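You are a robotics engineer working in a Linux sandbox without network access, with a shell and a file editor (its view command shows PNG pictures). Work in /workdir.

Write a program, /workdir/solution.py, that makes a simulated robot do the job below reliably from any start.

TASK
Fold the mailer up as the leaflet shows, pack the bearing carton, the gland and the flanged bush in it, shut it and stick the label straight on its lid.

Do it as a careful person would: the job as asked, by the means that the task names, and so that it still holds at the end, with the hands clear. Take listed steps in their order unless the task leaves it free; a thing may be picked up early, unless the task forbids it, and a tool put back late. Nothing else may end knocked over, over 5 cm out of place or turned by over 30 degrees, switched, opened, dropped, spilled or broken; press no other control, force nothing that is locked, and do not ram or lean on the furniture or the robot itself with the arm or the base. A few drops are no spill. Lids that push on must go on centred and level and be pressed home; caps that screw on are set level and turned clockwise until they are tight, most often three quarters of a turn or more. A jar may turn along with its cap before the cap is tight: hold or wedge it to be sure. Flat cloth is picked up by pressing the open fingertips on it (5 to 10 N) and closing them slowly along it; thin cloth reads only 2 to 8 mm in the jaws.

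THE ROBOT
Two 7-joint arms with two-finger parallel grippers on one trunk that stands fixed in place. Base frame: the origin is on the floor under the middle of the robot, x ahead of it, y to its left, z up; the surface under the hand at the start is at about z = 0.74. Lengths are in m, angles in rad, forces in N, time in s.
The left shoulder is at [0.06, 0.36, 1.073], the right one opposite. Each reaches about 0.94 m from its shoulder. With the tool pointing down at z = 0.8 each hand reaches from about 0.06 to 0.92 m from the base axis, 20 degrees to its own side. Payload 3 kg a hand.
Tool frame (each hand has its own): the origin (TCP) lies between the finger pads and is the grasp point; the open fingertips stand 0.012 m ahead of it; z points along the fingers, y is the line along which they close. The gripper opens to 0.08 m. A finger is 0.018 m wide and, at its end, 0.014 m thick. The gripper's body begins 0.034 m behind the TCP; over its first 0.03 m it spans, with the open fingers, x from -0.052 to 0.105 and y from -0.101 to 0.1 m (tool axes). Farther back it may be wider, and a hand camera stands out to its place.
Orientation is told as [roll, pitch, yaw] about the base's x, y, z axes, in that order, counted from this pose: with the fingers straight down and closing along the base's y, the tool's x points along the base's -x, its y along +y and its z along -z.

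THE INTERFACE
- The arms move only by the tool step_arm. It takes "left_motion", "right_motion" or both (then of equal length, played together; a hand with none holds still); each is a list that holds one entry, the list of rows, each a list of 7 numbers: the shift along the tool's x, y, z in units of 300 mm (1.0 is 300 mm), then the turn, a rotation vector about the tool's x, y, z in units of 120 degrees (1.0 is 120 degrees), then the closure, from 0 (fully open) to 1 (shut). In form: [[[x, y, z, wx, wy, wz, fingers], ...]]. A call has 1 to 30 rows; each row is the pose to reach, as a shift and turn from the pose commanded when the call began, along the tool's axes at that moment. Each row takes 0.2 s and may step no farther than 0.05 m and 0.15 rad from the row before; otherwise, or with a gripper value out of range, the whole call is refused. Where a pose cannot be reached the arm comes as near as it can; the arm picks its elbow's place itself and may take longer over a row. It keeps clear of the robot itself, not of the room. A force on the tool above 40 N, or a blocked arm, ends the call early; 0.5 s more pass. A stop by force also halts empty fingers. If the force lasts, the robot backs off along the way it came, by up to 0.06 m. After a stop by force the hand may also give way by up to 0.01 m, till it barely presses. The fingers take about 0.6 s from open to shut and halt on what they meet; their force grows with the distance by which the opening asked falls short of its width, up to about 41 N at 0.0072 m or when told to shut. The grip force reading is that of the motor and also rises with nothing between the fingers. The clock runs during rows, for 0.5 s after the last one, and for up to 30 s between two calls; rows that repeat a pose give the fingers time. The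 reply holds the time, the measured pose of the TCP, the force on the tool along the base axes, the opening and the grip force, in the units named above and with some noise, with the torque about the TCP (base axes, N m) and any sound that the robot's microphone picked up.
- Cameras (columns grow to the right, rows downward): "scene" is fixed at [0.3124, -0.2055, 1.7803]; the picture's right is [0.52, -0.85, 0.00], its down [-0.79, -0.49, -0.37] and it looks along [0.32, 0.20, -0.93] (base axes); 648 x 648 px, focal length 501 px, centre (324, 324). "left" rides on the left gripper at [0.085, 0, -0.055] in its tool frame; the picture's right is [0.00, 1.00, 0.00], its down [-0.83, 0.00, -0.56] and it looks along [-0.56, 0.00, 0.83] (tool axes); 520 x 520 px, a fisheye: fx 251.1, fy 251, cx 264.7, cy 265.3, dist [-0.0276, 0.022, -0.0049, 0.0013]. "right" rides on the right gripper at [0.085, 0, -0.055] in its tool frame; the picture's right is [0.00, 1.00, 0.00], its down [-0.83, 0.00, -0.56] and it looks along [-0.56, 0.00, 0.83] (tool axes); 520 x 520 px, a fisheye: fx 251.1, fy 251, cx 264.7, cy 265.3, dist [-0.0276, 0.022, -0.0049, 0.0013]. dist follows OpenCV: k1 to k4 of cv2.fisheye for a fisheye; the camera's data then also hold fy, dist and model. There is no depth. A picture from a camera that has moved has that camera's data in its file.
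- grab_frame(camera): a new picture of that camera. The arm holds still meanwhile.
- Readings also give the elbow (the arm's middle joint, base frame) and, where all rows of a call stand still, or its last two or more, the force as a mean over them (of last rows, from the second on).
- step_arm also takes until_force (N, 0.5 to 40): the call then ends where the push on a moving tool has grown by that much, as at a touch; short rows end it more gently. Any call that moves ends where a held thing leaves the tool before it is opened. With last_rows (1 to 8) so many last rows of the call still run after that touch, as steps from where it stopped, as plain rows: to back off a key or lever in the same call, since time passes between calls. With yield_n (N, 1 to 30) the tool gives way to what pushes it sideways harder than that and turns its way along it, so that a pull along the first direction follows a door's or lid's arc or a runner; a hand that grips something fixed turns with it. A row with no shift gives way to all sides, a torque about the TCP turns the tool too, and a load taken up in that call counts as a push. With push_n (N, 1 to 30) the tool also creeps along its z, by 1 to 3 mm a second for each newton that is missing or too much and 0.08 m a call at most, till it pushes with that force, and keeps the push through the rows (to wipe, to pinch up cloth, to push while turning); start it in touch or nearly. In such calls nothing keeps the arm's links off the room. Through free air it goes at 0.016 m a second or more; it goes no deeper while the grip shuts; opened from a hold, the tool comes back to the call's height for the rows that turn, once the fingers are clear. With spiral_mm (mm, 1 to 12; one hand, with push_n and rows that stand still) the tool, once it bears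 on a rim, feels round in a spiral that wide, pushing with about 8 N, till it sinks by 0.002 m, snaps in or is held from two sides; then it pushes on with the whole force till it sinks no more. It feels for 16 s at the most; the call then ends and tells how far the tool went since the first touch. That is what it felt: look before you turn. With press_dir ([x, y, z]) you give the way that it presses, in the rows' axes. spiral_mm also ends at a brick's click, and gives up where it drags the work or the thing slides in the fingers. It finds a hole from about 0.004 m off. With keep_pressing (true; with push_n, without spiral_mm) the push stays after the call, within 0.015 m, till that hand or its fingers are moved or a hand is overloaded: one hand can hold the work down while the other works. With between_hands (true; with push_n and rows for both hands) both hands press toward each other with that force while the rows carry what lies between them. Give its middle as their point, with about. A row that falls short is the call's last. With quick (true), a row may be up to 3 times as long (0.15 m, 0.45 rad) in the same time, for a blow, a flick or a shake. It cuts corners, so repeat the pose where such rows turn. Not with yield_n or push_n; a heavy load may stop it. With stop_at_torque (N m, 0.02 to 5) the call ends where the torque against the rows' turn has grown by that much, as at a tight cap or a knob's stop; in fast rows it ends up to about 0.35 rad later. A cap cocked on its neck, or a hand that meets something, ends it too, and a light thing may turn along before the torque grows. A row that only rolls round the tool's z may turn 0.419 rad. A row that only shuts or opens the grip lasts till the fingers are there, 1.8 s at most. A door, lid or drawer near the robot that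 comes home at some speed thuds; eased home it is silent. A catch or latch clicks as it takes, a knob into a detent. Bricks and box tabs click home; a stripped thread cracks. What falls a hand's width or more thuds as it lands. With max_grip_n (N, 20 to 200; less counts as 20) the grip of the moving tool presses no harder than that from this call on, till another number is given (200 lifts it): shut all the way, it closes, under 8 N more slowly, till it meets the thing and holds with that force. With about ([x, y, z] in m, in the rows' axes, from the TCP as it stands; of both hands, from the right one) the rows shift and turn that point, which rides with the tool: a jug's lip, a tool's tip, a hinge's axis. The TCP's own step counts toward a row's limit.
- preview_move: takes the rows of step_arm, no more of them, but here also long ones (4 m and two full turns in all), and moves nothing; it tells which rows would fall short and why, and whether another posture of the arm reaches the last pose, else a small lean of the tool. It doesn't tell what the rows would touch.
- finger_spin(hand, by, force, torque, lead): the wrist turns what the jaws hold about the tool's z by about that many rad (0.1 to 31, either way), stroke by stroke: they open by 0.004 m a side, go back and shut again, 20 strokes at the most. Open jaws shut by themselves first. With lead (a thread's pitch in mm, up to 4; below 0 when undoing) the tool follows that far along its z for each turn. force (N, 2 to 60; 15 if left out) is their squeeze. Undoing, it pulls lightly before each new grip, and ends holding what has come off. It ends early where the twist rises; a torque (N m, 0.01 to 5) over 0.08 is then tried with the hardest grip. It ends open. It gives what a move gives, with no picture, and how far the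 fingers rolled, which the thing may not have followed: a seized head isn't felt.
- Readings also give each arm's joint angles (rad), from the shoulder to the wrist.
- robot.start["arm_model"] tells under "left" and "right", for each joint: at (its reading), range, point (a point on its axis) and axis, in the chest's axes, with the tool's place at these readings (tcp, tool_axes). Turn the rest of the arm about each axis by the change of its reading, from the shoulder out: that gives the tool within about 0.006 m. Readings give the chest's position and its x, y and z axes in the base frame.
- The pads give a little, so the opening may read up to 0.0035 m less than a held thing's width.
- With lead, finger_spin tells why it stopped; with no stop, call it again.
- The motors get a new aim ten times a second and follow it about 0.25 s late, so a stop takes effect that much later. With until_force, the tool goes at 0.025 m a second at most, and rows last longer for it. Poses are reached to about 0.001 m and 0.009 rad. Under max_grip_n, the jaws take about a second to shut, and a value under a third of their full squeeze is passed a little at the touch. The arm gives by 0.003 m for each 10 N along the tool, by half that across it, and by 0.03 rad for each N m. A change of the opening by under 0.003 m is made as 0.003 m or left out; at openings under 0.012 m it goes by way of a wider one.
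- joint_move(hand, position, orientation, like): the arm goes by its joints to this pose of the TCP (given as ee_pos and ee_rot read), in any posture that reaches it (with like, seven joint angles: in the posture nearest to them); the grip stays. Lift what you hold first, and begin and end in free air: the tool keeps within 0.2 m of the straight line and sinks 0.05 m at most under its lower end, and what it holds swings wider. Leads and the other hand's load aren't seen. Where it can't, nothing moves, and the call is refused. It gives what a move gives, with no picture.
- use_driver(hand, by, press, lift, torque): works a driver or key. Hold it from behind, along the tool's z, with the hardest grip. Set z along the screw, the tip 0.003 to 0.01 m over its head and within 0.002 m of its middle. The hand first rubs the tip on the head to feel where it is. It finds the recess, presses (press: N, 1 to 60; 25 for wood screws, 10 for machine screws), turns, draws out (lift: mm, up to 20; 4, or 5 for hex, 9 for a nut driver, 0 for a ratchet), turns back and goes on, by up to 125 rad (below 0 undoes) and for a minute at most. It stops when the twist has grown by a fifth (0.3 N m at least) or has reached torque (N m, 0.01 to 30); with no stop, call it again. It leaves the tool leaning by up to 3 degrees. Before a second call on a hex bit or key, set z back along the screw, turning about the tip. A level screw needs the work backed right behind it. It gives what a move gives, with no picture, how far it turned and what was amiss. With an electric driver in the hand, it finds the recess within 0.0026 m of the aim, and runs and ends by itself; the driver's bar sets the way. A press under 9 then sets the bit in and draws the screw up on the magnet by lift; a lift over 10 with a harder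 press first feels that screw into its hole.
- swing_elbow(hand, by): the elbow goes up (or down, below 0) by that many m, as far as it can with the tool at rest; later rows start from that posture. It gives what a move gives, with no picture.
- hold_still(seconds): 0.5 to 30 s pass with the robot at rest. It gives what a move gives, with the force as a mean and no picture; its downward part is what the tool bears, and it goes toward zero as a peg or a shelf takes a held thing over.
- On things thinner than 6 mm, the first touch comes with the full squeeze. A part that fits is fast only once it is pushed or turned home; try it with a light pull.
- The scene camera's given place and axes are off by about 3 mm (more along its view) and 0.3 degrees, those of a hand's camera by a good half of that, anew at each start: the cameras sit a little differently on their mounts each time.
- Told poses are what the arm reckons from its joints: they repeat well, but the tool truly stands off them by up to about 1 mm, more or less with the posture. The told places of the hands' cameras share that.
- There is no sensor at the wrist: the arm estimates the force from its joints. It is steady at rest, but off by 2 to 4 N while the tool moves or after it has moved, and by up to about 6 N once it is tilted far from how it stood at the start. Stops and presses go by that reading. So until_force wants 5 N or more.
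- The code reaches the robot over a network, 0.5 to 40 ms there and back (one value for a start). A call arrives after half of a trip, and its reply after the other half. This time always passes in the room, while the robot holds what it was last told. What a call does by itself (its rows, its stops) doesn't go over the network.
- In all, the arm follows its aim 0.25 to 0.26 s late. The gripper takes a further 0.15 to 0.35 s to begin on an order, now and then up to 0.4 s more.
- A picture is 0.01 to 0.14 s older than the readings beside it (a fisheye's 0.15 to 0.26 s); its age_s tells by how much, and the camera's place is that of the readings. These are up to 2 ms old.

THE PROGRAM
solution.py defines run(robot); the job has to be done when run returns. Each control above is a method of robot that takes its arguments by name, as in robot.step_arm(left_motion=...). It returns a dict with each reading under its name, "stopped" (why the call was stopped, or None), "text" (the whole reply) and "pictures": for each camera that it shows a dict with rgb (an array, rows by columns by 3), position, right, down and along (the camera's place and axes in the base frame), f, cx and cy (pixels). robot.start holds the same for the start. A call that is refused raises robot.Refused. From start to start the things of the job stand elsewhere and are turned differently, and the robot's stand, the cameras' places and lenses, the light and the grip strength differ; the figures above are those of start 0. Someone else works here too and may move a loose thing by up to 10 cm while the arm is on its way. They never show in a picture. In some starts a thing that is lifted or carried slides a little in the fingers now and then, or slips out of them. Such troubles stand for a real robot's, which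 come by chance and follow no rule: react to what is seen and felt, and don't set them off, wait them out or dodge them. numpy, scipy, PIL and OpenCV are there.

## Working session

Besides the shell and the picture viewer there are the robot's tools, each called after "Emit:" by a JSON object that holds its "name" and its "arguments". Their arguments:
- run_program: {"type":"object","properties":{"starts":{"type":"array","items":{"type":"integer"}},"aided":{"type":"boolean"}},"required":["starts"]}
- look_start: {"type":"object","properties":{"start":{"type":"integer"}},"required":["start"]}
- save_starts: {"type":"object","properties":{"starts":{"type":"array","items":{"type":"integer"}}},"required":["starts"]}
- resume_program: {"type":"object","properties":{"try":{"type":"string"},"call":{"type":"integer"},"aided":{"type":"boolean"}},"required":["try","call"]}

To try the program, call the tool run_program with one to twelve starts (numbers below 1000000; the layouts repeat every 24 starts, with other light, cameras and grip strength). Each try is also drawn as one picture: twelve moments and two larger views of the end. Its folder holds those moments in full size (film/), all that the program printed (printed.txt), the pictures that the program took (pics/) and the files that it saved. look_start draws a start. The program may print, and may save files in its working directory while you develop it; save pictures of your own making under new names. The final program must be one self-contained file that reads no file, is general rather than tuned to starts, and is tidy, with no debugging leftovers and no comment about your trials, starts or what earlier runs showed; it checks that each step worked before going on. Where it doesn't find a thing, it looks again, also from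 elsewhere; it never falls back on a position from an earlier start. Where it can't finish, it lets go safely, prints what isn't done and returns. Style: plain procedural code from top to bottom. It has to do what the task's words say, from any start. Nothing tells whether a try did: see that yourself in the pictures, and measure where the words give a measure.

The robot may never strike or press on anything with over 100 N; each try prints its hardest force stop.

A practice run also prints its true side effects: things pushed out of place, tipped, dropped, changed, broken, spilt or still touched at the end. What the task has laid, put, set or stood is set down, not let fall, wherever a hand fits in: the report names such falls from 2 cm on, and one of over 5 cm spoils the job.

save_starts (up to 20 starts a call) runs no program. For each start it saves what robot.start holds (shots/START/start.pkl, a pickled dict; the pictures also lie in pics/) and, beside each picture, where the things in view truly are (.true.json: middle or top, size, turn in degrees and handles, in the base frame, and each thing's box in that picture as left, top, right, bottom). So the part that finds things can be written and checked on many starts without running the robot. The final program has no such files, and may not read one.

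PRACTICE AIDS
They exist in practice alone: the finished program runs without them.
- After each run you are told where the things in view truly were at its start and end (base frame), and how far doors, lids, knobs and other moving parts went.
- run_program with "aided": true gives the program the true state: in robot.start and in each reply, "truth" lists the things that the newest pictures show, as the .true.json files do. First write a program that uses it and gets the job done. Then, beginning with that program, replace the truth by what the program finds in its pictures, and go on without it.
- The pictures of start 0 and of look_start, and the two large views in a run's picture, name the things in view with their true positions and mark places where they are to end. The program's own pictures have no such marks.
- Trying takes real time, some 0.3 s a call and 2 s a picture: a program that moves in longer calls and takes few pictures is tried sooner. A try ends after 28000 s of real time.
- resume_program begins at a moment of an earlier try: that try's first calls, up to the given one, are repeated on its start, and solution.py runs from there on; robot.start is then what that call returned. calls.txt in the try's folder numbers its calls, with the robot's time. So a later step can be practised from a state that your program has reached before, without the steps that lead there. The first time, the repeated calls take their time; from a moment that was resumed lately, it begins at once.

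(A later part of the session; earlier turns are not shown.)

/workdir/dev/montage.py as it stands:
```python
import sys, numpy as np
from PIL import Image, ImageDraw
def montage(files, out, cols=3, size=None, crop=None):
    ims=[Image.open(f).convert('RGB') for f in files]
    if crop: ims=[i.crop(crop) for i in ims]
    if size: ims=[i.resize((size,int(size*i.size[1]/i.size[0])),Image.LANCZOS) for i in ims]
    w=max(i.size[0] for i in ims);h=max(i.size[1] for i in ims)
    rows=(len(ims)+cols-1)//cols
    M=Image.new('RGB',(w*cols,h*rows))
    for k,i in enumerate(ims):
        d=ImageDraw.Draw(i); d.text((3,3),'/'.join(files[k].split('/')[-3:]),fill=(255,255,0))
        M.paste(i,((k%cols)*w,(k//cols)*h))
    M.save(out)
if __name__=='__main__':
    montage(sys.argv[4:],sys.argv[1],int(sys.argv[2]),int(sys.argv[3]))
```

View /workdir/dev/m.png

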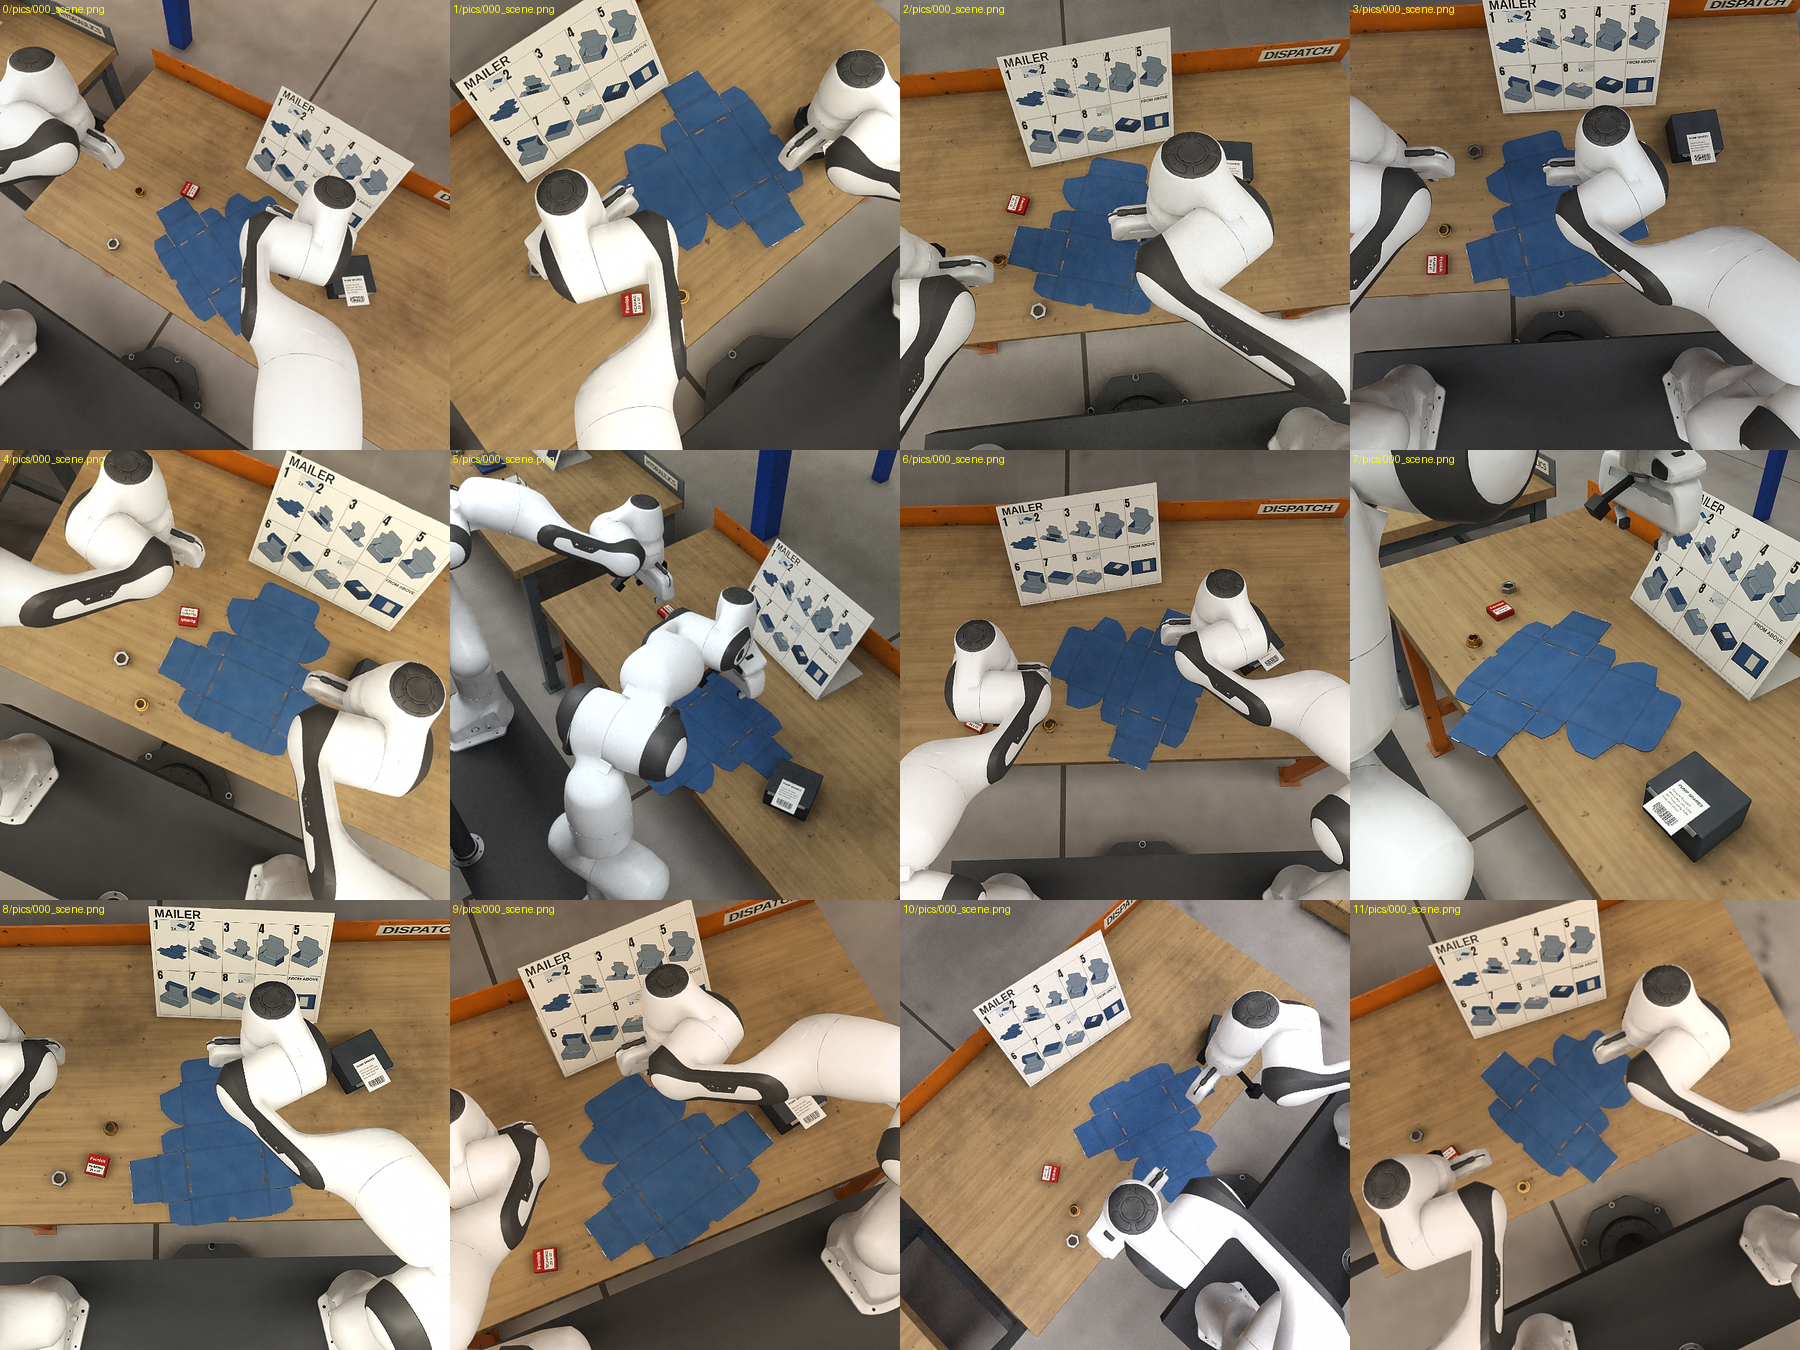

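View /workdir/dev/m2.png

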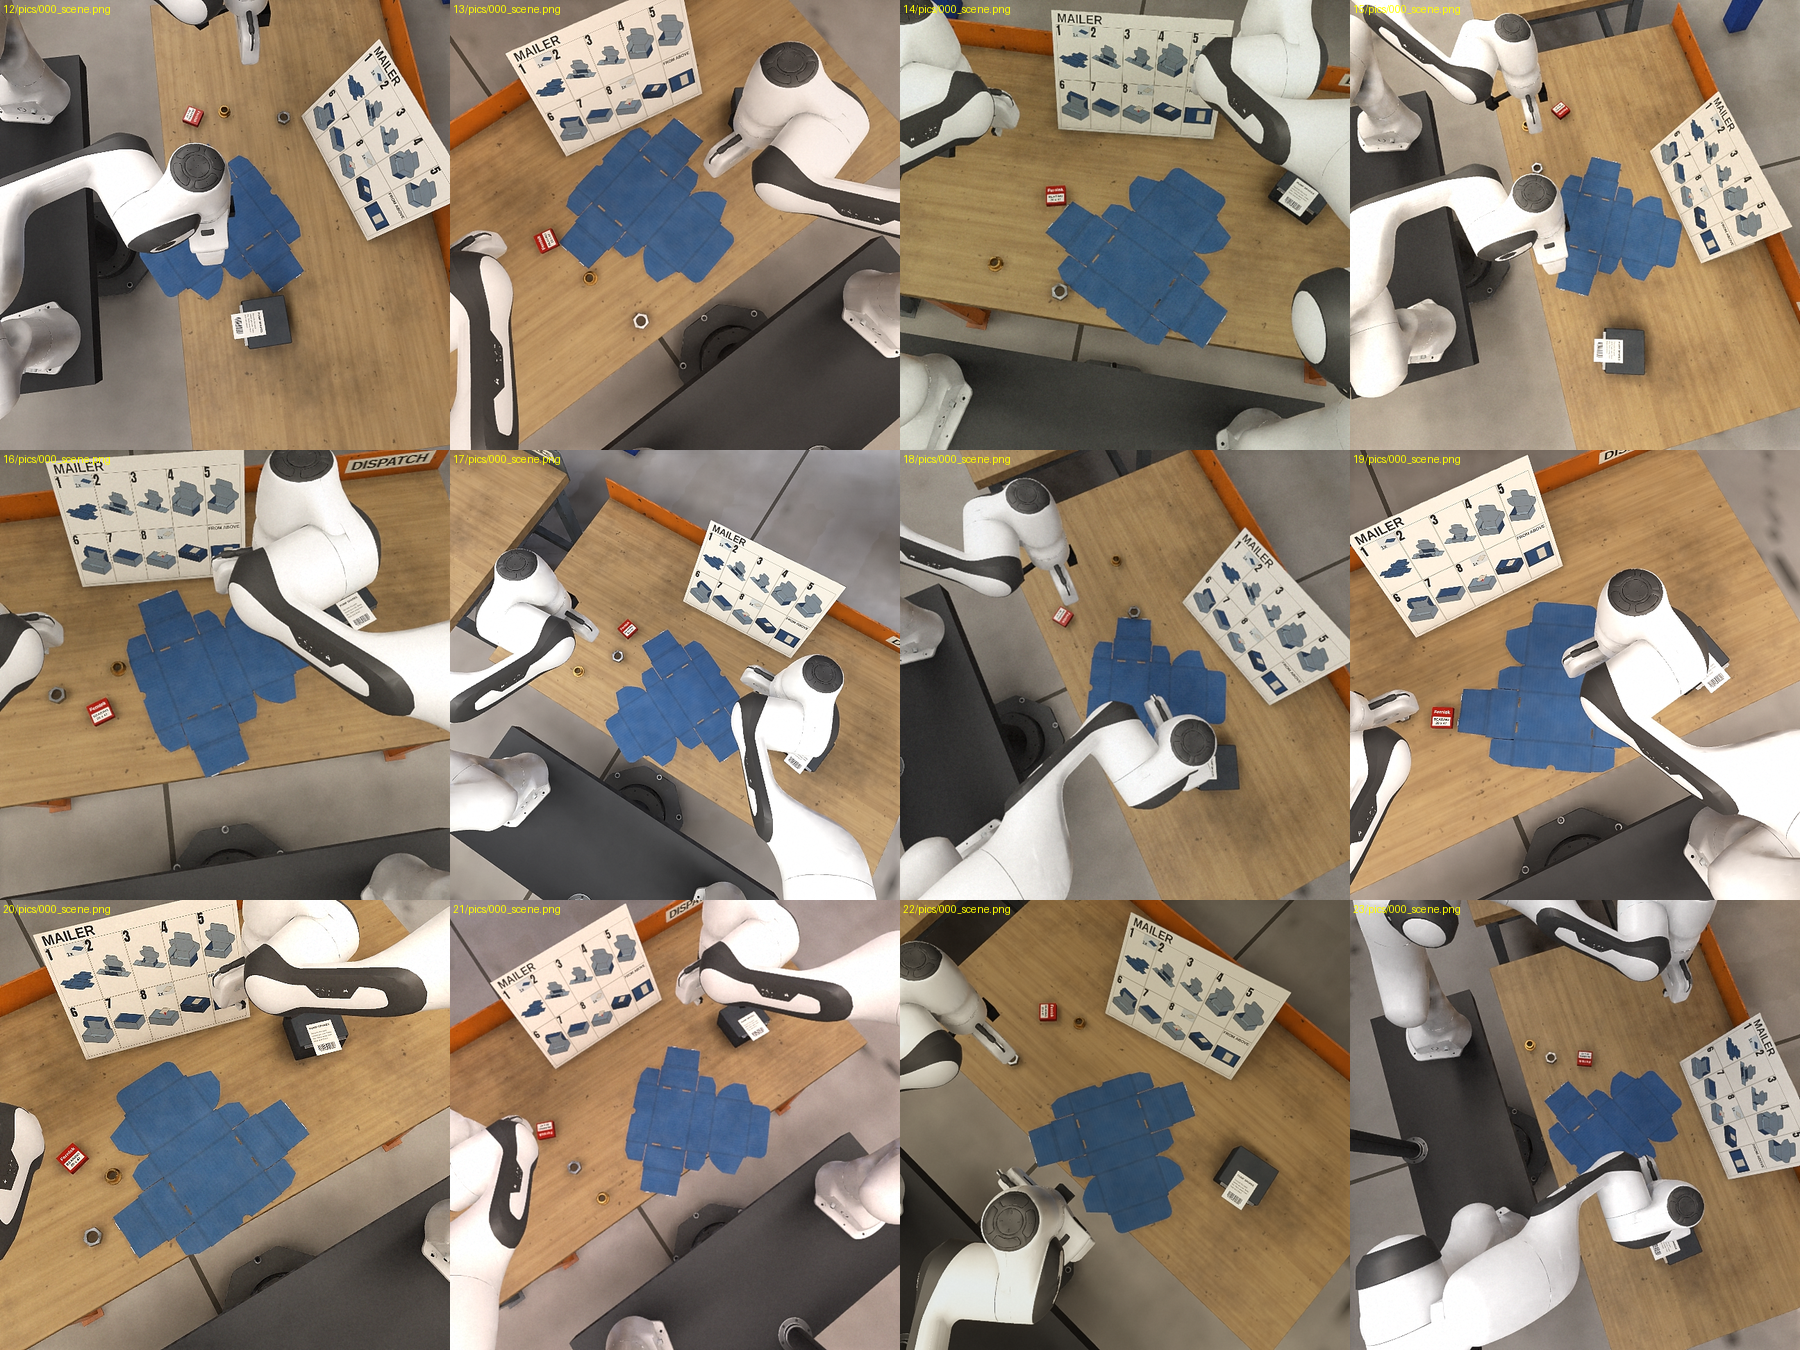

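```bash
cd /workdir; python3 - <<'E'
import json,pickle,numpy as np
from collections import defaultdict
A=defaultdict(list)
for s in range(24):
    T={}
    for c in ['scene','left','right']:
        for t in json.load(open(f'shots/{s}/pics/000_{c}.true.json'))['things']: T[t['name']]=t
    m=T['mailer']; 
    if 'leaflet' in T: print(T['leaflet'])
    y=np.radians(m['yaw']); R=np.array([[np.cos(y),-np.sin(y),0],[np.sin(y),np.cos(y),0],[0,0,1]])
    o=np.array(m['centre']); o[2]=0.74
    for n,t in T.items():
        if n.startswith('mailer'):
            r={}
            for k in ['centre','pivot','top']:
                if k in t: A[n,k].append(R.T@(np.array(t[k])-o)*1000)
            if 'axis' in t: A[n,'axis'].append(R.T@np.array(t['axis']))
            if 'handles' in t: A[n,'handle'].append(R.T@(np.array(t['handles'][0])-o)*1000)
            if 'shut_open' in t: A[n,'so'].append(t['shut_open']+[t['now']])
for k in sorted(A): print(k,len(A[k]),np.round(np.mean(A[k],0),1),np.round(np.std(A[k],0),1))
E
```

```text
{'name': 'leaflet', 'centre': [0.864, 0.021, 0.873], 'size': [0.42, 0.193, 0.265], 'yaw': -85.0, 'tilt': 0, 'foot_top_z': [0.74, 1.005], 'box': [267, 225, 518, 433]}
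{'name': 'leaflet', 'centre': [0.875, -0.052, 0.873], 'size': [0.42, 0.193, 0.265], 'yaw': -103.0, 'tilt': 0, 'foot_top_z': [0.74, 1.005], 'box': [189, 250, 472, 438]}
('mailer', 'centre') 24 [0.  0.  1.1] [0.  0.  0.3]
('mailer back wall', 'axis') 19 [1. 0. 0.] [0. 0. 0.]
('mailer back wall', 'centre') 19 [-0.5 91.7  1.1] [0.5 0.4 0.3]
('mailer back wall', 'pivot') 19 [-0.1 58.9  1.1] [0.5 0.4 0.3]
('mailer back wall', 'so') 19 [90.  0.  0.] [0. 0. 0.]
('mailer front wall', 'axis') 11 [-1.  0.  0.] [0. 0. 0.]
('mailer front wall', 'centre') 11 [ -0.  -91.2   1. ] [0.6 0.4 0. ]
('mailer front wall', 'pivot') 11 [  0.  -58.8   1. ] [0.5 0.4 0. ]
('mailer front wall', 'so') 11 [90.  0.  0.] [0. 0. 0.]
('mailer inside', 'top') 24 [-0.1  4.   3. ] [0.3 0.4 0. ]
('mailer left back ear', 'axis') 13 [0. 1. 0.] [0. 0. 0.]
('mailer left back ear', 'centre') 13 [-121.4   90.2    1.1] [0.6 0.5 0.3]
('mailer left back ear', 'handle') 13 [-142.1   86.3    1.1] [0.6 0.8 0.3]
('mailer left back ear', 'pivot') 13 [-95.   92.2   1.1] [0.6 0.6 0.3]
('mailer left back ear', 'so') 13 [90.  0.  0.] [0. 0. 0.]
('mailer left front ear', 'axis') 13 [-0.  1.  0.] [0. 0. 0.]
('mailer left front ear', 'centre') 13 [-121.4  -90.2    1.1] [0.5 0.8 0.3]
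('mailer left front ear', 'handle') 13 [-142.   -86.2    1.1] [0.5 0.8 0.3]
('mailer left front ear', 'pivot') 13 [-94.9 -92.2   1.1] [0.5 0.6 0.3]
('mailer left front ear', 'so') 13 [90.  0.  0.] [0. 0. 0.]
('mailer left inner wall', 'axis') 16 [-0.  1.  0.] [0. 0. 0.]
('mailer left inner wall', 'centre') 16 [-202.2    0.     1.1] [0.4 1.  0.2]
('mailer left inner wall', 'handle') 16 [-2.265e+02 -1.000e-01  1.100e+00] [0.4 1.1 0.2]
('mailer left inner wall', 'pivot') 16 [-170.1   -0.     1.1] [0.4 0.9 0.2]
('mailer left inner wall', 'so') 16 [90.  0.  0.] [0. 0. 0.]
('mailer left lid wing', 'axis') 15 [-0.  1.  0.] [0. 0. 0.]
('mailer left lid wing', 'centre') 15 [-111.4  181.9    1.1] [0.8 0.6 0.2]
('mailer left lid wing', 'handle') 15 [-135.3  193.7    1.1] [0.8 0.5 0.2]
('mailer left lid wing', 'pivot') 15 [-87.3 179.7   1.1] [0.9 0.5 0.2]
('mailer left lid wing', 'so') 15 [90.  0.  0.] [0. 0. 0.]
('mailer left outer wall', 'axis') 12 [-0.  1.  0.] [0. 0. 0.]
('mailer left outer wall', 'centre') 12 [-131.1   -0.     1.1] [0.4 0.6 0.3]
('mailer left outer wall', 'pivot') 12 [-98.4  -0.    1.1] [0.5 0.6 0.3]
('mailer left outer wall', 'so') 12 [90.  0.  0.] [0. 0. 0.]
('mailer left wall top', 'axis') 13 [-0.  1.  0.] [0. 0. 0.]
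('mailer left wall top', 'centre') 13 [-167.     0.     1.1] [0.4 1.  0.3]
('mailer left wall top', 'pivot') 13 [-163.3    0.     1.1] [0.5 0.9 0.3]
('mailer left wall top', 'so') 13 [90.  0.  0.] [0. 0. 0.]
('mailer lid', 'axis') 16 [1. 0. 0.] [0. 0. 0.]
('mailer lid', 'centre') 16 [ -0.7 181.5   1.1] [0.8 0.4 0.2]
('mailer lid', 'pivot') 16 [ -0.5 124.1   1.1] [0.6 0.4 0.2]
('mailer lid', 'so') 16 [90.  0.  0.] [0. 0. 0.]
('mailer right back ear', 'axis') 18 [ 0. -1.  0.] [0. 0. 0.]
('mailer right back ear', 'centre') 18 [121.1  90.4   1.1] [0.4 0.6 0.2]
('mailer right back ear', 'handle') 18 [141.6  86.5   1.1] [0.5 0.7 0.2]
('mailer right back ear', 'pivot') 18 [94.7 92.5  1.1] [0.6 0.5 0.2]
('mailer right back ear', 'so') 18 [90.  0.  0.] [0. 0. 0.]
('mailer right front ear', 'axis') 12 [ 0. -1.  0.] [0. 0. 0.]
('mailer right front ear', 'centre') 12 [121.3 -89.9   1. ] [0.7 0.7 0. ]
('mailer right front ear', 'handle') 12 [141.9 -86.2   1. ] [0.5 0.7 0. ]
('mailer right front ear', 'pivot') 12 [ 94.9 -92.    1. ] [0.6 0.6 0. ]
('mailer right front ear', 'so') 12 [90.  0.  0.] [0. 0. 0.]
('mailer right inner wall', 'axis') 15 [ 0. -1.  0.] [0. 0. 0.]
('mailer right inner wall', 'centre') 15 [202.2   0.5   1.1] [0.3 0.9 0.3]
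('mailer right inner wall', 'handle') 15 [226.4   0.6   1.1] [0.4 1.  0.2]
('mailer right inner wall', 'pivot') 15 [170.    0.5   1.1] [0.4 0.8 0.3]
('mailer right inner wall', 'so') 15 [90.  0.  0.] [0. 0. 0.]
('mailer right lid wing', 'axis') 15 [ 0. -1.  0.] [0. 0. 0.]
('mailer right lid wing', 'centre') 15 [110.6 182.4   1. ] [1.  0.6 0. ]
('mailer right lid wing', 'handle') 15 [134.4 194.2   1. ] [0.9 0.5 0. ]
('mailer right lid wing', 'pivot') 15 [ 86.4 180.1   1. ] [0.9 0.5 0. ]
('mailer right lid wing', 'so') 15 [90.  0.  0.] [0. 0. 0.]
('mailer right outer wall', 'axis') 13 [ 0. -1.  0.] [0. 0. 0.]
('mailer right outer wall', 'centre') 13 [130.9   0.4   1.1] [0.3 0.7 0.3]
('mailer right outer wall', 'pivot') 13 [98.2  0.2  1.1] [0.3 0.5 0.3]
('mailer right outer wall', 'so') 13 [90.  0.  0.] [0. 0. 0.]
('mailer right wall top', 'axis') 14 [ 0. -1.  0.] [0. 0. 0.]
('mailer right wall top', 'centre') 14 [166.8   0.4   1.1] [0.4 0.8 0.3]
('mailer right wall top', 'pivot') 14 [163.1   0.5   1.1] [0.4 0.7 0.3]
('mailer right wall top', 'so') 14 [90.  0.  0.] [0. 0. 0.]
('mailer tuck flap', 'axis') 11 [1. 0. 0.] [0. 0. 0.]
('mailer tuck flap', 'centre') 11 [ -0.5 267.7   1. ] [1.1 0.4 0. ]
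('mailer tuck flap', 'handle') 11 [ -0.4 288.8   1. ] [1.1 0.2 0. ]
('mailer tuck flap', 'pivot') 11 [ -0.4 238.7   1. ] [1.  0.5 0. ]
('mailer tuck flap', 'so') 11 [90.  0.  0.] [0. 0. 0.]
```

```bash
cd /workdir; python3 - <<'E'
from PIL import Image
im=Image.open('shots/20/pics/000_scene.png').crop((40,0,380,240)).resize((1700,1200),Image.BICUBIC); im.save('dev/a.png')
E
```

```text
(no output)
```

View /workdir/dev/a.png

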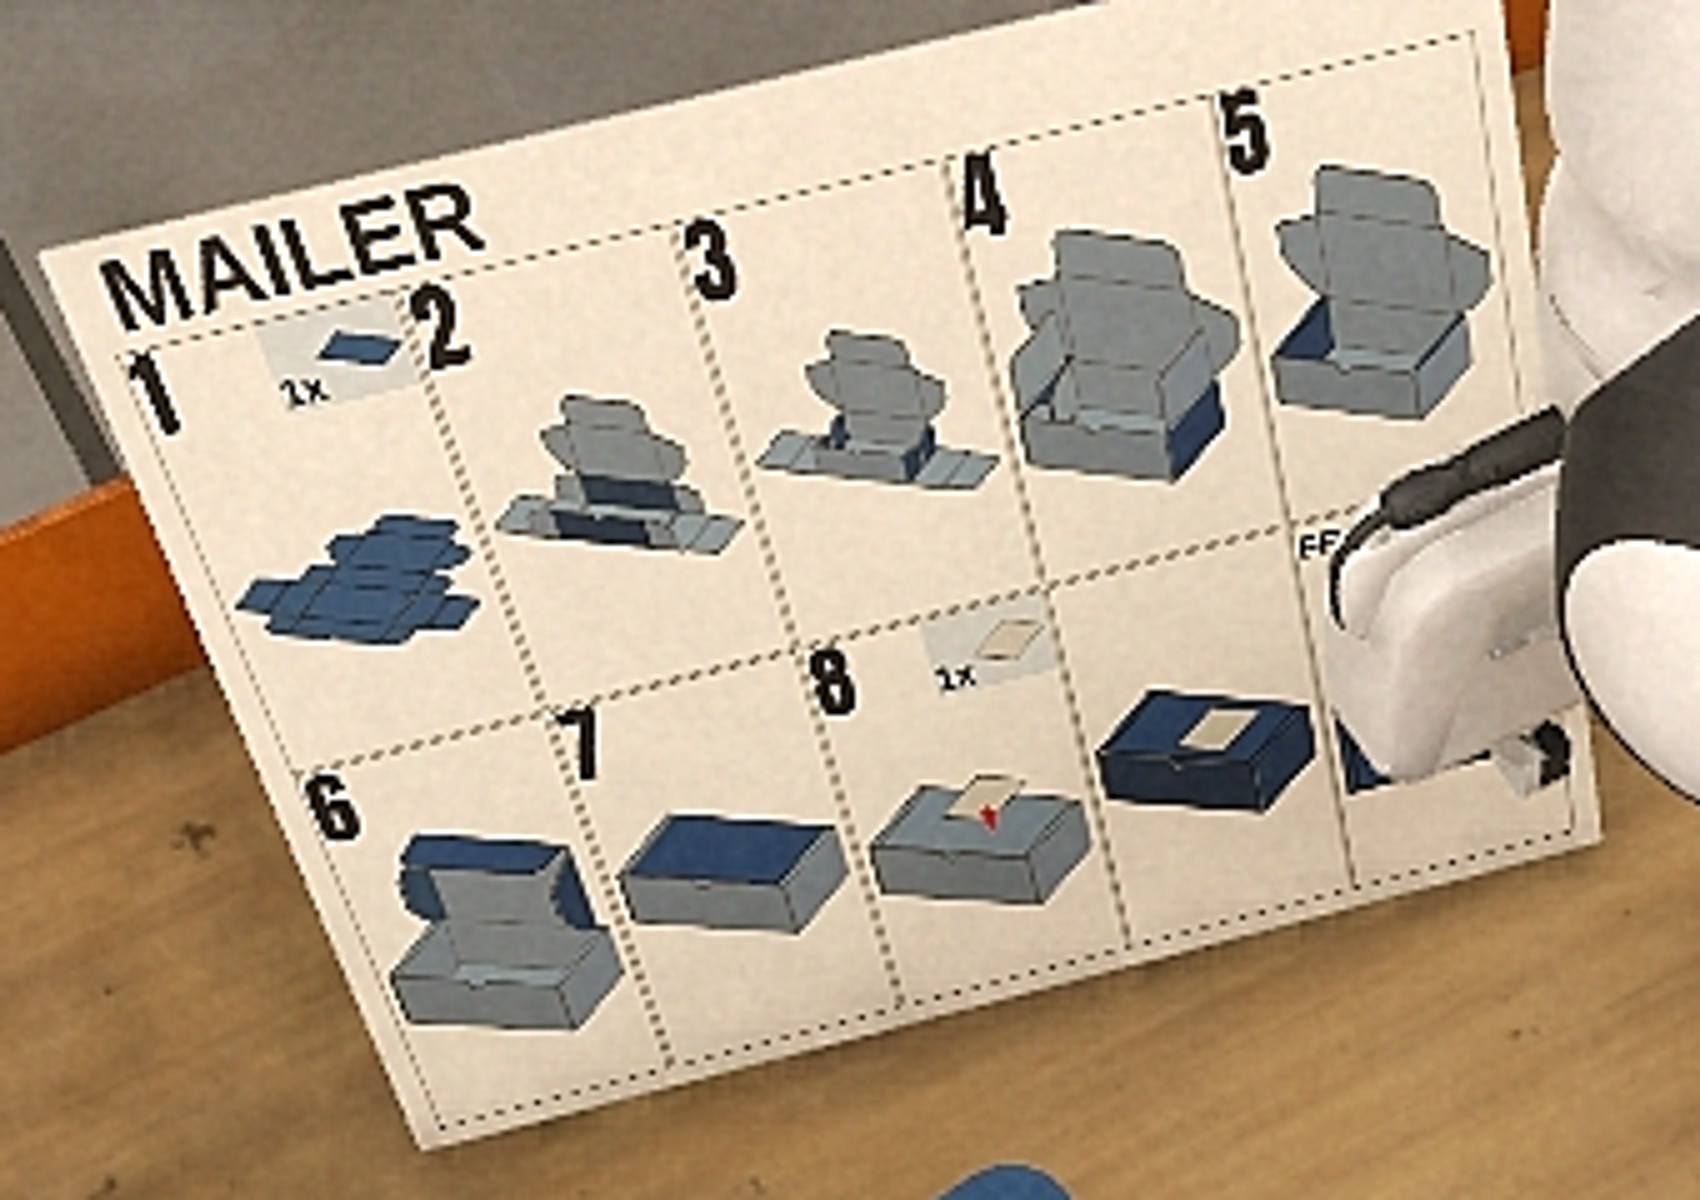

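```bash
cd /workdir; cat > dev/lib0.py <<'E'
import numpy as np, pickle, json
from scipy.spatial.transform import Rotation as Rot
from PIL import Image
R0 = np.diag([-1.0, 1.0, -1.0])
S = {}
def rpy(r, p, y):
    return Rot.from_euler('xyz', [r, p, y]).as_matrix() @ R0
def deg(r, p, y):
    return rpy(*np.radians([r, p, y]))
def to_rpy(R):
    return Rot.from_matrix(R @ R0.T).as_euler('xyz')
def look_R(z, x_hint):
    z = np.array(z, float); z /= np.linalg.norm(z)
    x = np.array(x_hint, float); x -= z * (x @ z); x /= np.linalg.norm(x)
    return np.column_stack([x, np.cross(z, x), z])
def measured(h):
    r = S['last']
    return np.array(r[h + '_ee_pos']), rpy(*r[h + '_ee_rot'])
def init(robot):
    S['robot'] = robot; S['last'] = robot.start; S['cmd'] = {}; S['grip'] = {}; S['n'] = 0
    for h in ('left', 'right'):
        S['cmd'][h] = measured(h); S['grip'][h] = float(np.clip(1 - robot.start[h + '_finger_gap'] / 0.08, 0, 1))
def note(r):
    for k, v in r.items():
        if k != 'pictures': S['last'] = {**S['last'], k: v}
def interp(a, b, step, astep):
    (p0, Ra, g0), (p1, Rb, g1) = a, b
    w = Rot.from_matrix(Ra.T @ Rb).as_rotvec()
    n = int(max(1, np.ceil(np.linalg.norm(p1 - p0) / step - 1e-6), np.ceil(np.linalg.norm(w) / astep - 1e-6)))
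    return n
def play(paths, step=0.04, astep=0.13, **kw):
    """paths: hand -> list of (p, R, g); equal lengths"""
    hands = list(paths)
    cur = {h: (*S['cmd'][h], S['grip'][h]) for h in hands}
    rows = {h: [] for h in hands}
    for i in range(len(paths[hands[0]])):
        nxt = {}
        for h in hands:
            p, R, g = paths[h][i]
            nxt[h] = (cur[h][0] if p is None else np.array(p, float), cur[h][1] if R is None else R, cur[h][2] if g is None else g)
        n = max(interp(cur[h], nxt[h], step, astep) for h in hands)
        for h in hands:
            w = Rot.from_matrix(cur[h][1].T @ nxt[h][1]).as_rotvec()
            for k in range(1, n + 1):
                t = k / n
                rows[h].append((cur[h][0] + t * (nxt[h][0] - cur[h][0]), cur[h][1] @ Rot.from_rotvec(w * t).as_matrix(), cur[h][2] + t * (nxt[h][2] - cur[h][2])))
        cur = nxt
    N = len(rows[hands[0]]); i = 0
    while i < N:
        j = min(N, i + 30)
        for h in hands:
            for k in range(i, j):
                if Rot.from_matrix(S['cmd'][h][1].T @ rows[h][k][1]).magnitude() > 2.0 or np.abs(S['cmd'][h][1].T @ (rows[h][k][0] - S['cmd'][h][0])).max() > 0.29:
                    j = min(j, k); break
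        args = {}
        for h in hands:
            p0, Ra = S['cmd'][h]
            args[h + '_motion'] = [[[*map(float, Ra.T @ (p - p0) / 0.3), *map(float, Rot.from_matrix(Ra.T @ R).as_rotvec() / np.radians(120)), float(g)] for p, R, g in rows[h][i:j]]]
        r = S['robot'].step_arm(**args, **kw); note(r); S['n'] += 1
        for h in hands:
            S['cmd'][h] = rows[h][j - 1][:2]; S['grip'][h] = rows[h][j - 1][2]
        if r['stopped']:
            print('STOPPED', r['stopped'])
            for h in hands: S['cmd'][h] = measured(h)
            return r
        for h in hands:
            e = measured(h)[0] - S['cmd'][h][0]; ea = Rot.from_matrix(measured(h)[1].T @ S['cmd'][h][1]).magnitude()
            if np.linalg.norm(e) > 0.004 or ea > 0.04: print('  off', h, np.round(e * 1000, 1), round(ea, 3), [l for l in r['text'].split('\n') if not l.startswith(('left_', 'right_', 'chest', 'time'))])
        i = j
    return r
def go(h, p=None, R=None, g=None, **kw):
    return play({h: [(p, R, g)]}, **kw)
def snap(cam, name):
    r = S['robot'].grab_frame(camera=cam); note(r)
    pic = r['pictures'][cam]
    pickle.dump(pic, open(name + '.pkl', 'wb'))
    Image.fromarray(pic['rgb']).save(name + '.png')
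    return pic
def truth():
    return {t['name']: t for t in S['last'].get('truth', [])}
def show(tag=''):
    r = S['last']
    print(tag, 't=%.1f' % r['time'], *['| %s p=%s F=%s gap=%.4f' % (h[0], r[h + '_ee_pos'], r[h + '_wrist_force'], r[h + '_finger_gap']) for h in ('left', 'right')])
E
cat > dev/e1.py <<'E'
def run(robot):
    init(robot)
    print(robot.start.keys())
    print(type(robot.start['truth']), robot.start['truth'][:2])
    r=play({'left':[([0.35,0.45,1.05],deg(0,0,0),0)],'right':[([0.47,-0.08,1.05],deg(0,34,0),0)]})
    print(r['text']); print(r.keys(), list(r.get('pictures',{})))
    snap('right','top0')
    for i,(x,y) in enumerate([(0.40,-0.22),(0.40,0.04),(0.55,0.02),(0.55,-0.18),(0.68,-0.09)]):
        go('right',[x+0.10,y,0.88],deg(0,34,0)); snap('right','top%d'%(i+1))
    go('right',[0.58,-0.38,0.93],deg(0,20,0)); snap('right','feed0')
    go('right',[0.42,-0.38,0.93],deg(0,0,0))
    go('right',[0.43,-0.37,0.80],deg(0,-20,0)); snap('right','feed1')
    go('right',[0.42,-0.38,0.98],deg(0,0,0))
    go('right',[0.68,-0.12,0.97],deg(0,-20,0)); snap('right','leaf0')
    go('right',[0.68,-0.0,0.97],deg(0,-20,0)); snap('right','leaf1')
    go('right',[0.45,-0.10,0.97],deg(0,0,0))
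    go('left',[0.50,0.10,0.86],deg(0,0,0),0.5)
    go('right',[0.50,-0.10,0.95],deg(0,0,90))
    go('right',[0.50,-0.04,0.85],deg(0,-35,90)); snap('right','hand0')
    go('left',None,deg(0,0,90),0.5); snap('right','hand1')
    go('left',None,None,1.0); snap('right','hand2')
    snap('scene','scene')
    print(S['last']['text'])
E
cat > dev/mk.sh <<'E'
#!/bin/bash
cd /workdir; cat "$@" > solution.py; python3 -m py_compile solution.py
E
chmod +x dev/mk.sh; dev/mk.sh dev/lib0.py dev/e1.py
```

```text
(no output)
```

Emit:
{"name": "run_program", "arguments": {"starts": [4], "aided": true}}

```text
start 4: the program ran to its end; ended at 45 s after 34 calls; force stops 0; side effects: none; picture: runs/003_start4/film.png
truly, at the start (base frame, m): mailer middle [0.451, -0.084, 0.741], turned -91.0 degrees; bearing carton middle [0.571, 0.138, 0.748], turned 106.0 degrees; mailer inside top [0.455, -0.084, 0.743], turned -91.0 degrees; gland middle [0.397, 0.25, 0.748], turned 152.0 degrees; flanged bush middle [0.311, 0.153, 0.749], turned 173.0 degrees; label middle [0.534, -0.365, 0.815], turned -95.0 degrees; mailer right inner wall middle [0.447, -0.286, 0.741], turned to 0.0 degrees (shut 90.0, open 0.0); mailer right wall top middle [0.447, -0.25, 0.741], turned to 0.0 degrees (shut 90.0, open 0.0); label feeder middle [0.576, -0.369, 0.777], turned -95.0 degrees; mailer right outer wall middle [0.448, -0.215, 0.741], turned to -0.0 degrees (shut 90.0, open 0.0); mailer right back ear middle [0.539, -0.207, 0.741], turned to 0.0 degrees (shut 90.0, open 0.0); mailer left lid wing middle [0.636, 0.023, 0.741], turned to 0.0 degrees (shut 90.0, open 0.0); mailer left back ear middle [0.544, 0.036, 0.741], turned to 0.0 degrees (shut 90.0, open 0.0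); mailer left inner wall middle [0.456, 0.118, 0.741], turned to 0.0 degrees (shut 90.0, open 0.0); mailer right front ear middle [0.358, -0.203, 0.741], turned to -0.0 degrees (shut 90.0, open 0.0); mailer left wall top middle [0.455, 0.083, 0.741], turned to 0.0 degrees (shut 90.0, open 0.0)
truly, at the end (base frame, m): mailer middle [0.451, -0.084, 0.741], turned -91.0 degrees; bearing carton middle [0.571, 0.138, 0.748], turned 106.0 degrees; mailer inside top [0.455, -0.084, 0.743], turned -91.0 degrees; gland middle [0.397, 0.25, 0.748], turned 152.0 degrees; flanged bush middle [0.311, 0.153, 0.749], turned 173.0 degrees; label middle [0.534, -0.365, 0.815], turned -95.0 degrees; mailer front wall middle [0.36, -0.082, 0.741], turned to 0.0 degrees (shut 90.0, open 0.0); mailer left wall top middle [0.455, 0.083, 0.741], turned to 0.0 degrees (shut 90.0, open 0.0); mailer left inner wall middle [0.456, 0.118, 0.741], turned to 0.0 degrees (shut 90.0, open 0.0); mailer left outer wall middle [0.454, 0.047, 0.741], turned to -0.0 degrees (shut 90.0, open 0.0); mailer left back ear middle [0.544, 0.036, 0.741], turned to 0.0 degrees (shut 90.0, open 0.0); mailer back wall middle [0.543, -0.086, 0.741], turned to -0.0 degrees (shut 90.0, open 0.0); mailer right outer wall middle [0.448, -0.215, 0.741], turned to -0.0 degrees (shut 90.0, open 0.0); mailer right front ear middle [0.358, -0.203, 0.741], turned to -0.0 degrees (shut 90.0, open 0.0); mailer left front ear middle [0.364, 0.04, 0.741], turned to -0.0 degrees (shut 90.0, open 0.0); mailer left lid wing middle [0.636, 0.023, 0.741], turned to 0.0 degrees (shut 90.0, open 0.0)
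truly, parts that move: mailer right inner wall turns from 90 (shut) to 0 (open) degrees: 0 at the start, 0 to 0 on the way, 0 at the end; mailer right wall top turns from 90 (shut) to 0 (open) degrees: 0 at the start, 0 to 0 on the way, 0 at the end; mailer right outer wall turns from 90 (shut) to 0 (open) degrees: -0 at the start, -0 to -0 on the way, -0 at the end; mailer right back ear turns from 90 (shut) to 0 (open) degrees: 0 at the start, 0 to 0 on the way, 0 at the end; mailer left lid wing turns from 90 (shut) to 0 (open) degrees: 0 at the start, 0 to 0 on the way, 0 at the end; mailer left back ear turns from 90 (shut) to 0 (open) degrees: 0 at the start, 0 to 0 on the way, 0 at the end; mailer left inner wall turns from 90 (shut) to 0 (open) degrees: 0 at the start, 0 to 0 on the way, 0 at the end; mailer right front ear turns from 90 (shut) to 0 (open) degrees: -0 at the start, -0 to -0 on the way, -0 at the end
er_force: 0.2
right_joint angles: [0.241, 0.194, 0.264, 1.857, 0.225, 1.623, 0.464]
right_elbow: [0.1902, -0.3059, 1.3681]
left joints allow a turn about the tool's z of: [4.363, -3.316]
right joints allow a turn about the tool's z of: [1.571, -4.189]
chest position: [0.0001, 0.0001, 1.0731]
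chest axes: [[1.0, 0.0, 0.0], [0.0, 1.0, 0.0], [0.0, 0.0, 1.0]]
dict_keys(['stopped', 'text', 'time', 'left_ee_pos', 'left_ee_rot', 'left_wrist_force', 'left_wrist_torque', 'left_finger_gap', 'left_finger_force', 'left_joint angles', 'left_elbow', 'right_ee_pos', 'right_ee_rot', 'right_wrist_force', 'right_wrist_torque', 'right_finger_gap', 'right_finger_force', 'right_joint angles', 'right_elbow', "left joints allow a turn about the tool's z of", "right joints allow a turn about the tool's z of", 'chest position', 'chest axes', 'truth', 'pictures']) []
  off right [-7.2  0.2  0. ] 0.001 ['right hand out of reach, approached as far as the arm can: row 4 (row 4: the arm is stretched; short by 0.007 m and 0.0 rad)', "right joints allow a turn about the tool's z of: [1.571, -4.189]"]
  off right [-7.7  0.7  0.1] 0.003 ["right joints allow a turn about the tool's z of: [2.094, -4.363]"]
  off right [-75.2 -46.8   0.3] 0.004 ['right hand out of reach, approached as far as the arm can: row 2 (row 2: the arm is stretched; short by 0.004 m and 0.0 rad)', "right joints allow a turn about the tool's z of: [1.745, -4.014]"]
  off right [-74.2 -46.1  -0.4] 0.004 ["right joints allow a turn about the tool's z of: [2.094, -3.665]"]
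  off right [-74.9 -46.1  -0.6] 0.005 ["right joints allow a turn about the tool's z of: [2.094, -3.491]"]
  off right [-74.5 -46.2  -0.8] 0.002 ["right joints allow a turn about the tool's z of: [3.142, -4.189]"]
  off right [-74.  -46.   -0.3] 0.004 ["right joints allow a turn about the tool's z of: [4.712, -2.443]"]
  off right [-74.8 -45.9  -0.5] 0.004 ["right joints allow a turn about the tool's z of: [3.142, -4.189]"]
  off right [-74.9 -47.    0.5] 0.005 ["right joints allow a turn about the tool's z of: [2.443, -4.014]"]
  off right [-75.4 -46.5   0.6] 0.007 ["right joints allow a turn about the tool's z of: [2.269, -4.363]"]
  off right [-75.1 -47.7   0.5] 0.006 ["right joints allow a turn about the tool's z of: [2.443, -4.014]"]
  off right [-75.3 -47.5   0.2] 0.004 ["right joints allow a turn about the tool's z of: [4.014, -2.443]"]
  off right [-74.9 -48.    1.5] 0.004 ["right joints allow a turn about the tool's z of: [4.363, -1.222]"]
taken
```

```bash
cd /workdir; ls runs/003_start4 runs/003_start4/*/; cat runs/003_start4/calls.txt | head -20; head -c 2500 runs/003_start4/printed.txt
```

```text
runs/003_start4:
calls.txt
feed0.pkl
feed0.png
feed1.pkl
feed1.png
film
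film.png
hand0.pkl
hand0.png
hand1.pkl
hand1.png
hand2.pkl
hand2.png
leaf0.pkl
leaf0.png
leaf1.pkl
leaf1.png
pics
printed.txt
scene.pkl
scene.png
solution.py
top0.pkl
top0.png
top1.pkl
top1.png
top2.pkl
top2.png
top3.pkl
top3.png
top4.pkl
top4.png
top5.pkl
top5.png

runs/003_start4/film/:
00_0s.png
01_5s.png
02_12s.png
03_12s.png
04_17s.png
05_24s.png
06_31s.png
07_39s.png
08_45s.png
09_45s.png
10_45s.png
11_45s.png

runs/003_start4/pics/:
000_left.json
000_left.png
000_right.json
000_right.png
000_scene.json
000_scene.png
002_right.json
002_right.png
005_right.json
005_right.png
007_right.json
007_right.png
009_right.json
009_right.png
012_right.json
012_right.png
014_right.json
014_right.png
018_right.json
018_right.png
021_right.json
021_right.png
025_right.json
025_right.png
027_right.json
027_right.png
035_right.json
035_right.png
037_right.json
037_right.png
040_right.json
040_right.png
041_scene.json
041_scene.png
1 3.3 s step_arm
2 3.3 s grab_frame
3 5.2 s step_arm
4 5.2 s grab_frame
5 7.4 s step_arm
6 7.4 s grab_frame
7 9.8 s step_arm
8 9.8 s grab_frame
9 11.8 s step_arm
10 11.8 s grab_frame
11 13.2 s step_arm
12 13.2 s grab_frame
13 16.6 s step_arm
14 17.5 s step_arm
15 17.5 s grab_frame
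16 19.2 s step_arm
17 22.0 s step_arm
18 22.0 s grab_frame
19 24.4 s step_arm
20 27.7 s step_arm
dict_keys(['stopped', 'text', 'time', 'left_ee_pos', 'left_ee_rot', 'left_wrist_force', 'left_wrist_torque', 'left_finger_gap', 'left_finger_force', 'left_joint angles', 'left_elbow', 'right_ee_pos', 'right_ee_rot', 'right_wrist_force', 'right_wrist_torque', 'right_finger_gap', 'right_finger_force', 'right_joint angles', 'right_elbow', 'chest position', 'chest axes', 'truth', 'pictures', 'arm_model'])
<class 'list'> [{'name': 'mailer', 'centre': [0.451, -0.084, 0.741], 'size': [0.196, 0.118, 0.003], 'yaw': -91.0, 'tilt': 0, 'foot_top_z': [0.74, 0.743]}, {'name': 'bearing carton', 'centre': [0.571, 0.138, 0.748], 'size': [0.05, 0.05, 0.017], 'yaw': 106.0, 'tilt': 0, 'foot_top_z': [0.74, 0.757]}]
time: 3.3
left_ee_pos: [0.3506, 0.4495, 1.0508]
left_ee_rot: [0.0, 0.0, -0.004]
left_wrist_force: [-3.9, 0.2, -0.6]
left_wrist_torque: [-0.02, -0.47, -0.04]
left_finger_gap: 0.08
left_finger_force: 0.0
left_joint angles: [-0.098, -0.794, -0.192, 2.813, -0.152, 1.119, -0.171]
left_elbow: [-0.1101, 0.3588, 1.352]
right_ee_pos: [0.4701, -0.0809, 1.0499]
right_ee_rot: [-0.002, 0.591, 0.0]
right_wrist_force: [1.6, -0.4, -2.0]
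right_wrist_torque: [-0.16, 0.35, 0.13]
right_finger_gap: 0.08
right_finger_force: 0.2
right_joint angles: [0.241, 0.194, 0.264, 1.857, 0.225, 1.623, 0.464]
right_elbow: [0.1902, -0.3059, 1.3681]
left joints allow a turn about the tool's z of: [4.363, -3.316]
right joints allow a turn about the tool's z of: [1.571, -4.189]
chest position: [0.0001, 0.0001, 1.0731]
chest axes: [[1.0, 0.0, 0.0], [0.0, 1.0, 0.0], [0.0, 0.0, 1.0]]
dict_keys(['stopped', 'text', 'time', 'left_ee_pos', 'left_ee_rot', 'left_wrist_force', 'left_wrist_torque', 'left_finger_gap', 'left_finger_force', 'left_joint angles', 'left_elbow', 'right_ee_pos', 'right_ee_rot', 'right_wrist_force', 'right_wrist_torque', 'right_finger_gap', 'right_finger_force', 'right_joint angles', 'right_elbow', "left joints allow a turn about the tool's z of", "right joints allow a turn about the tool's z of", 'chest position', 'chest axes', 'truth', 'pictures']) []
  off right [-7.2  0.2  0. ] 0.001 ['right hand out of reach, approached as far as the arm can: row 4 (row 4: the arm is stretched; short by 0.007 m and 0.0 rad)', "right joints allow a turn about the tool's z of: [1.571, -4.189]"]
  off right [-7.7  0.7  0.1] 0.003 ["right joints allow a turn about the tool's z of: [2.094, -4.363]"]
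  off right [-75.2 -46.8   0.3] 0.004 ['right hand out of reach, approached as far as the arm can: row 2 (row
```

View /workdir/runs/003_start4/film.png

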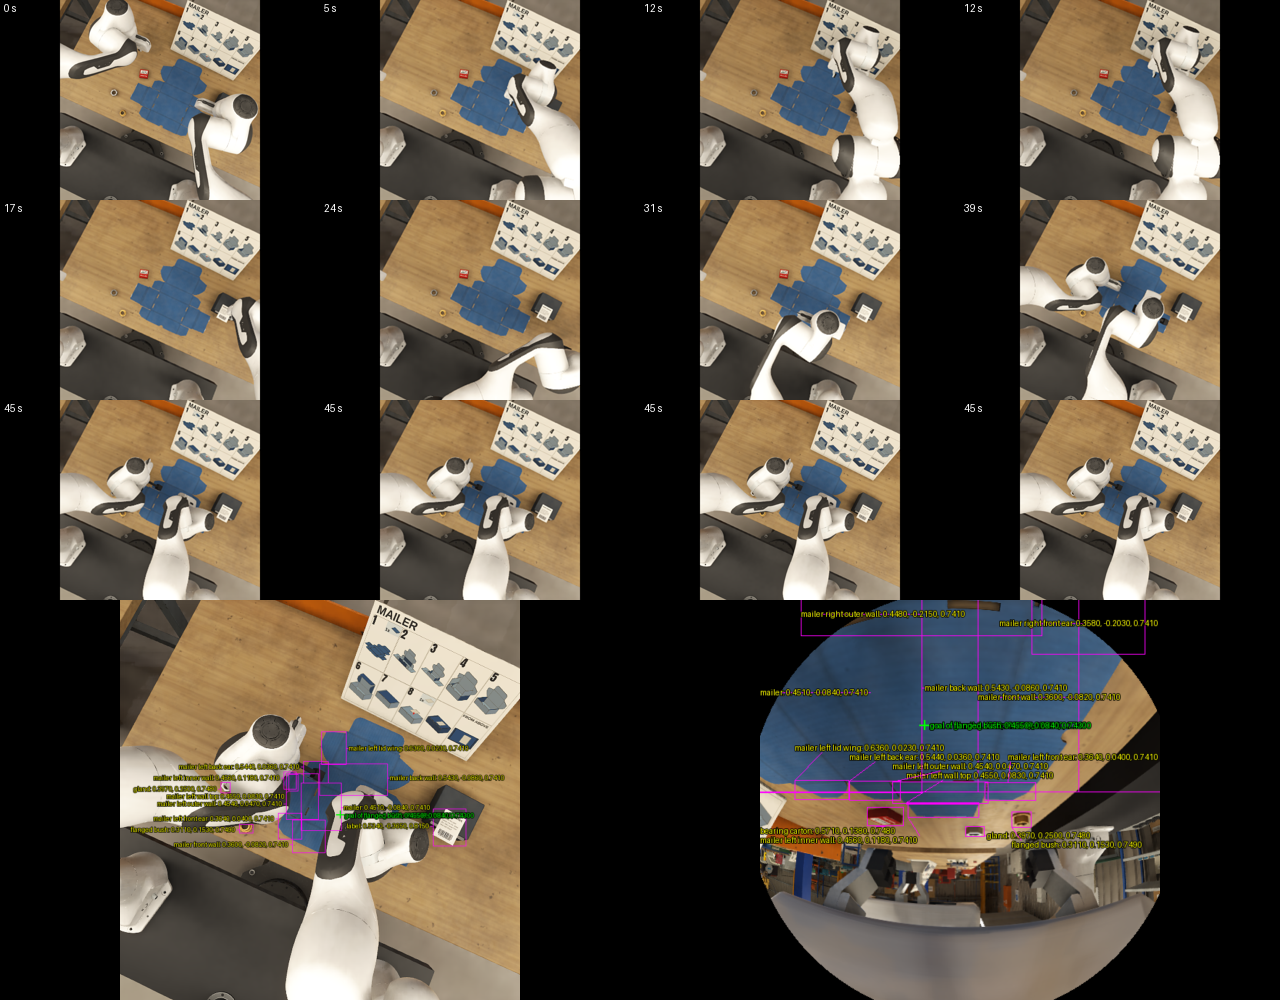

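```bash
cd /workdir; R=runs/003_start4; python3 dev/montage.py dev/m.png 3 600 $R/top0.png $R/top1.png $R/top2.png $R/feed0.png $R/feed1.png $R/leaf0.png $R/hand0.png $R/hand1.png $R/hand2.png
```

```text
(no output)
```

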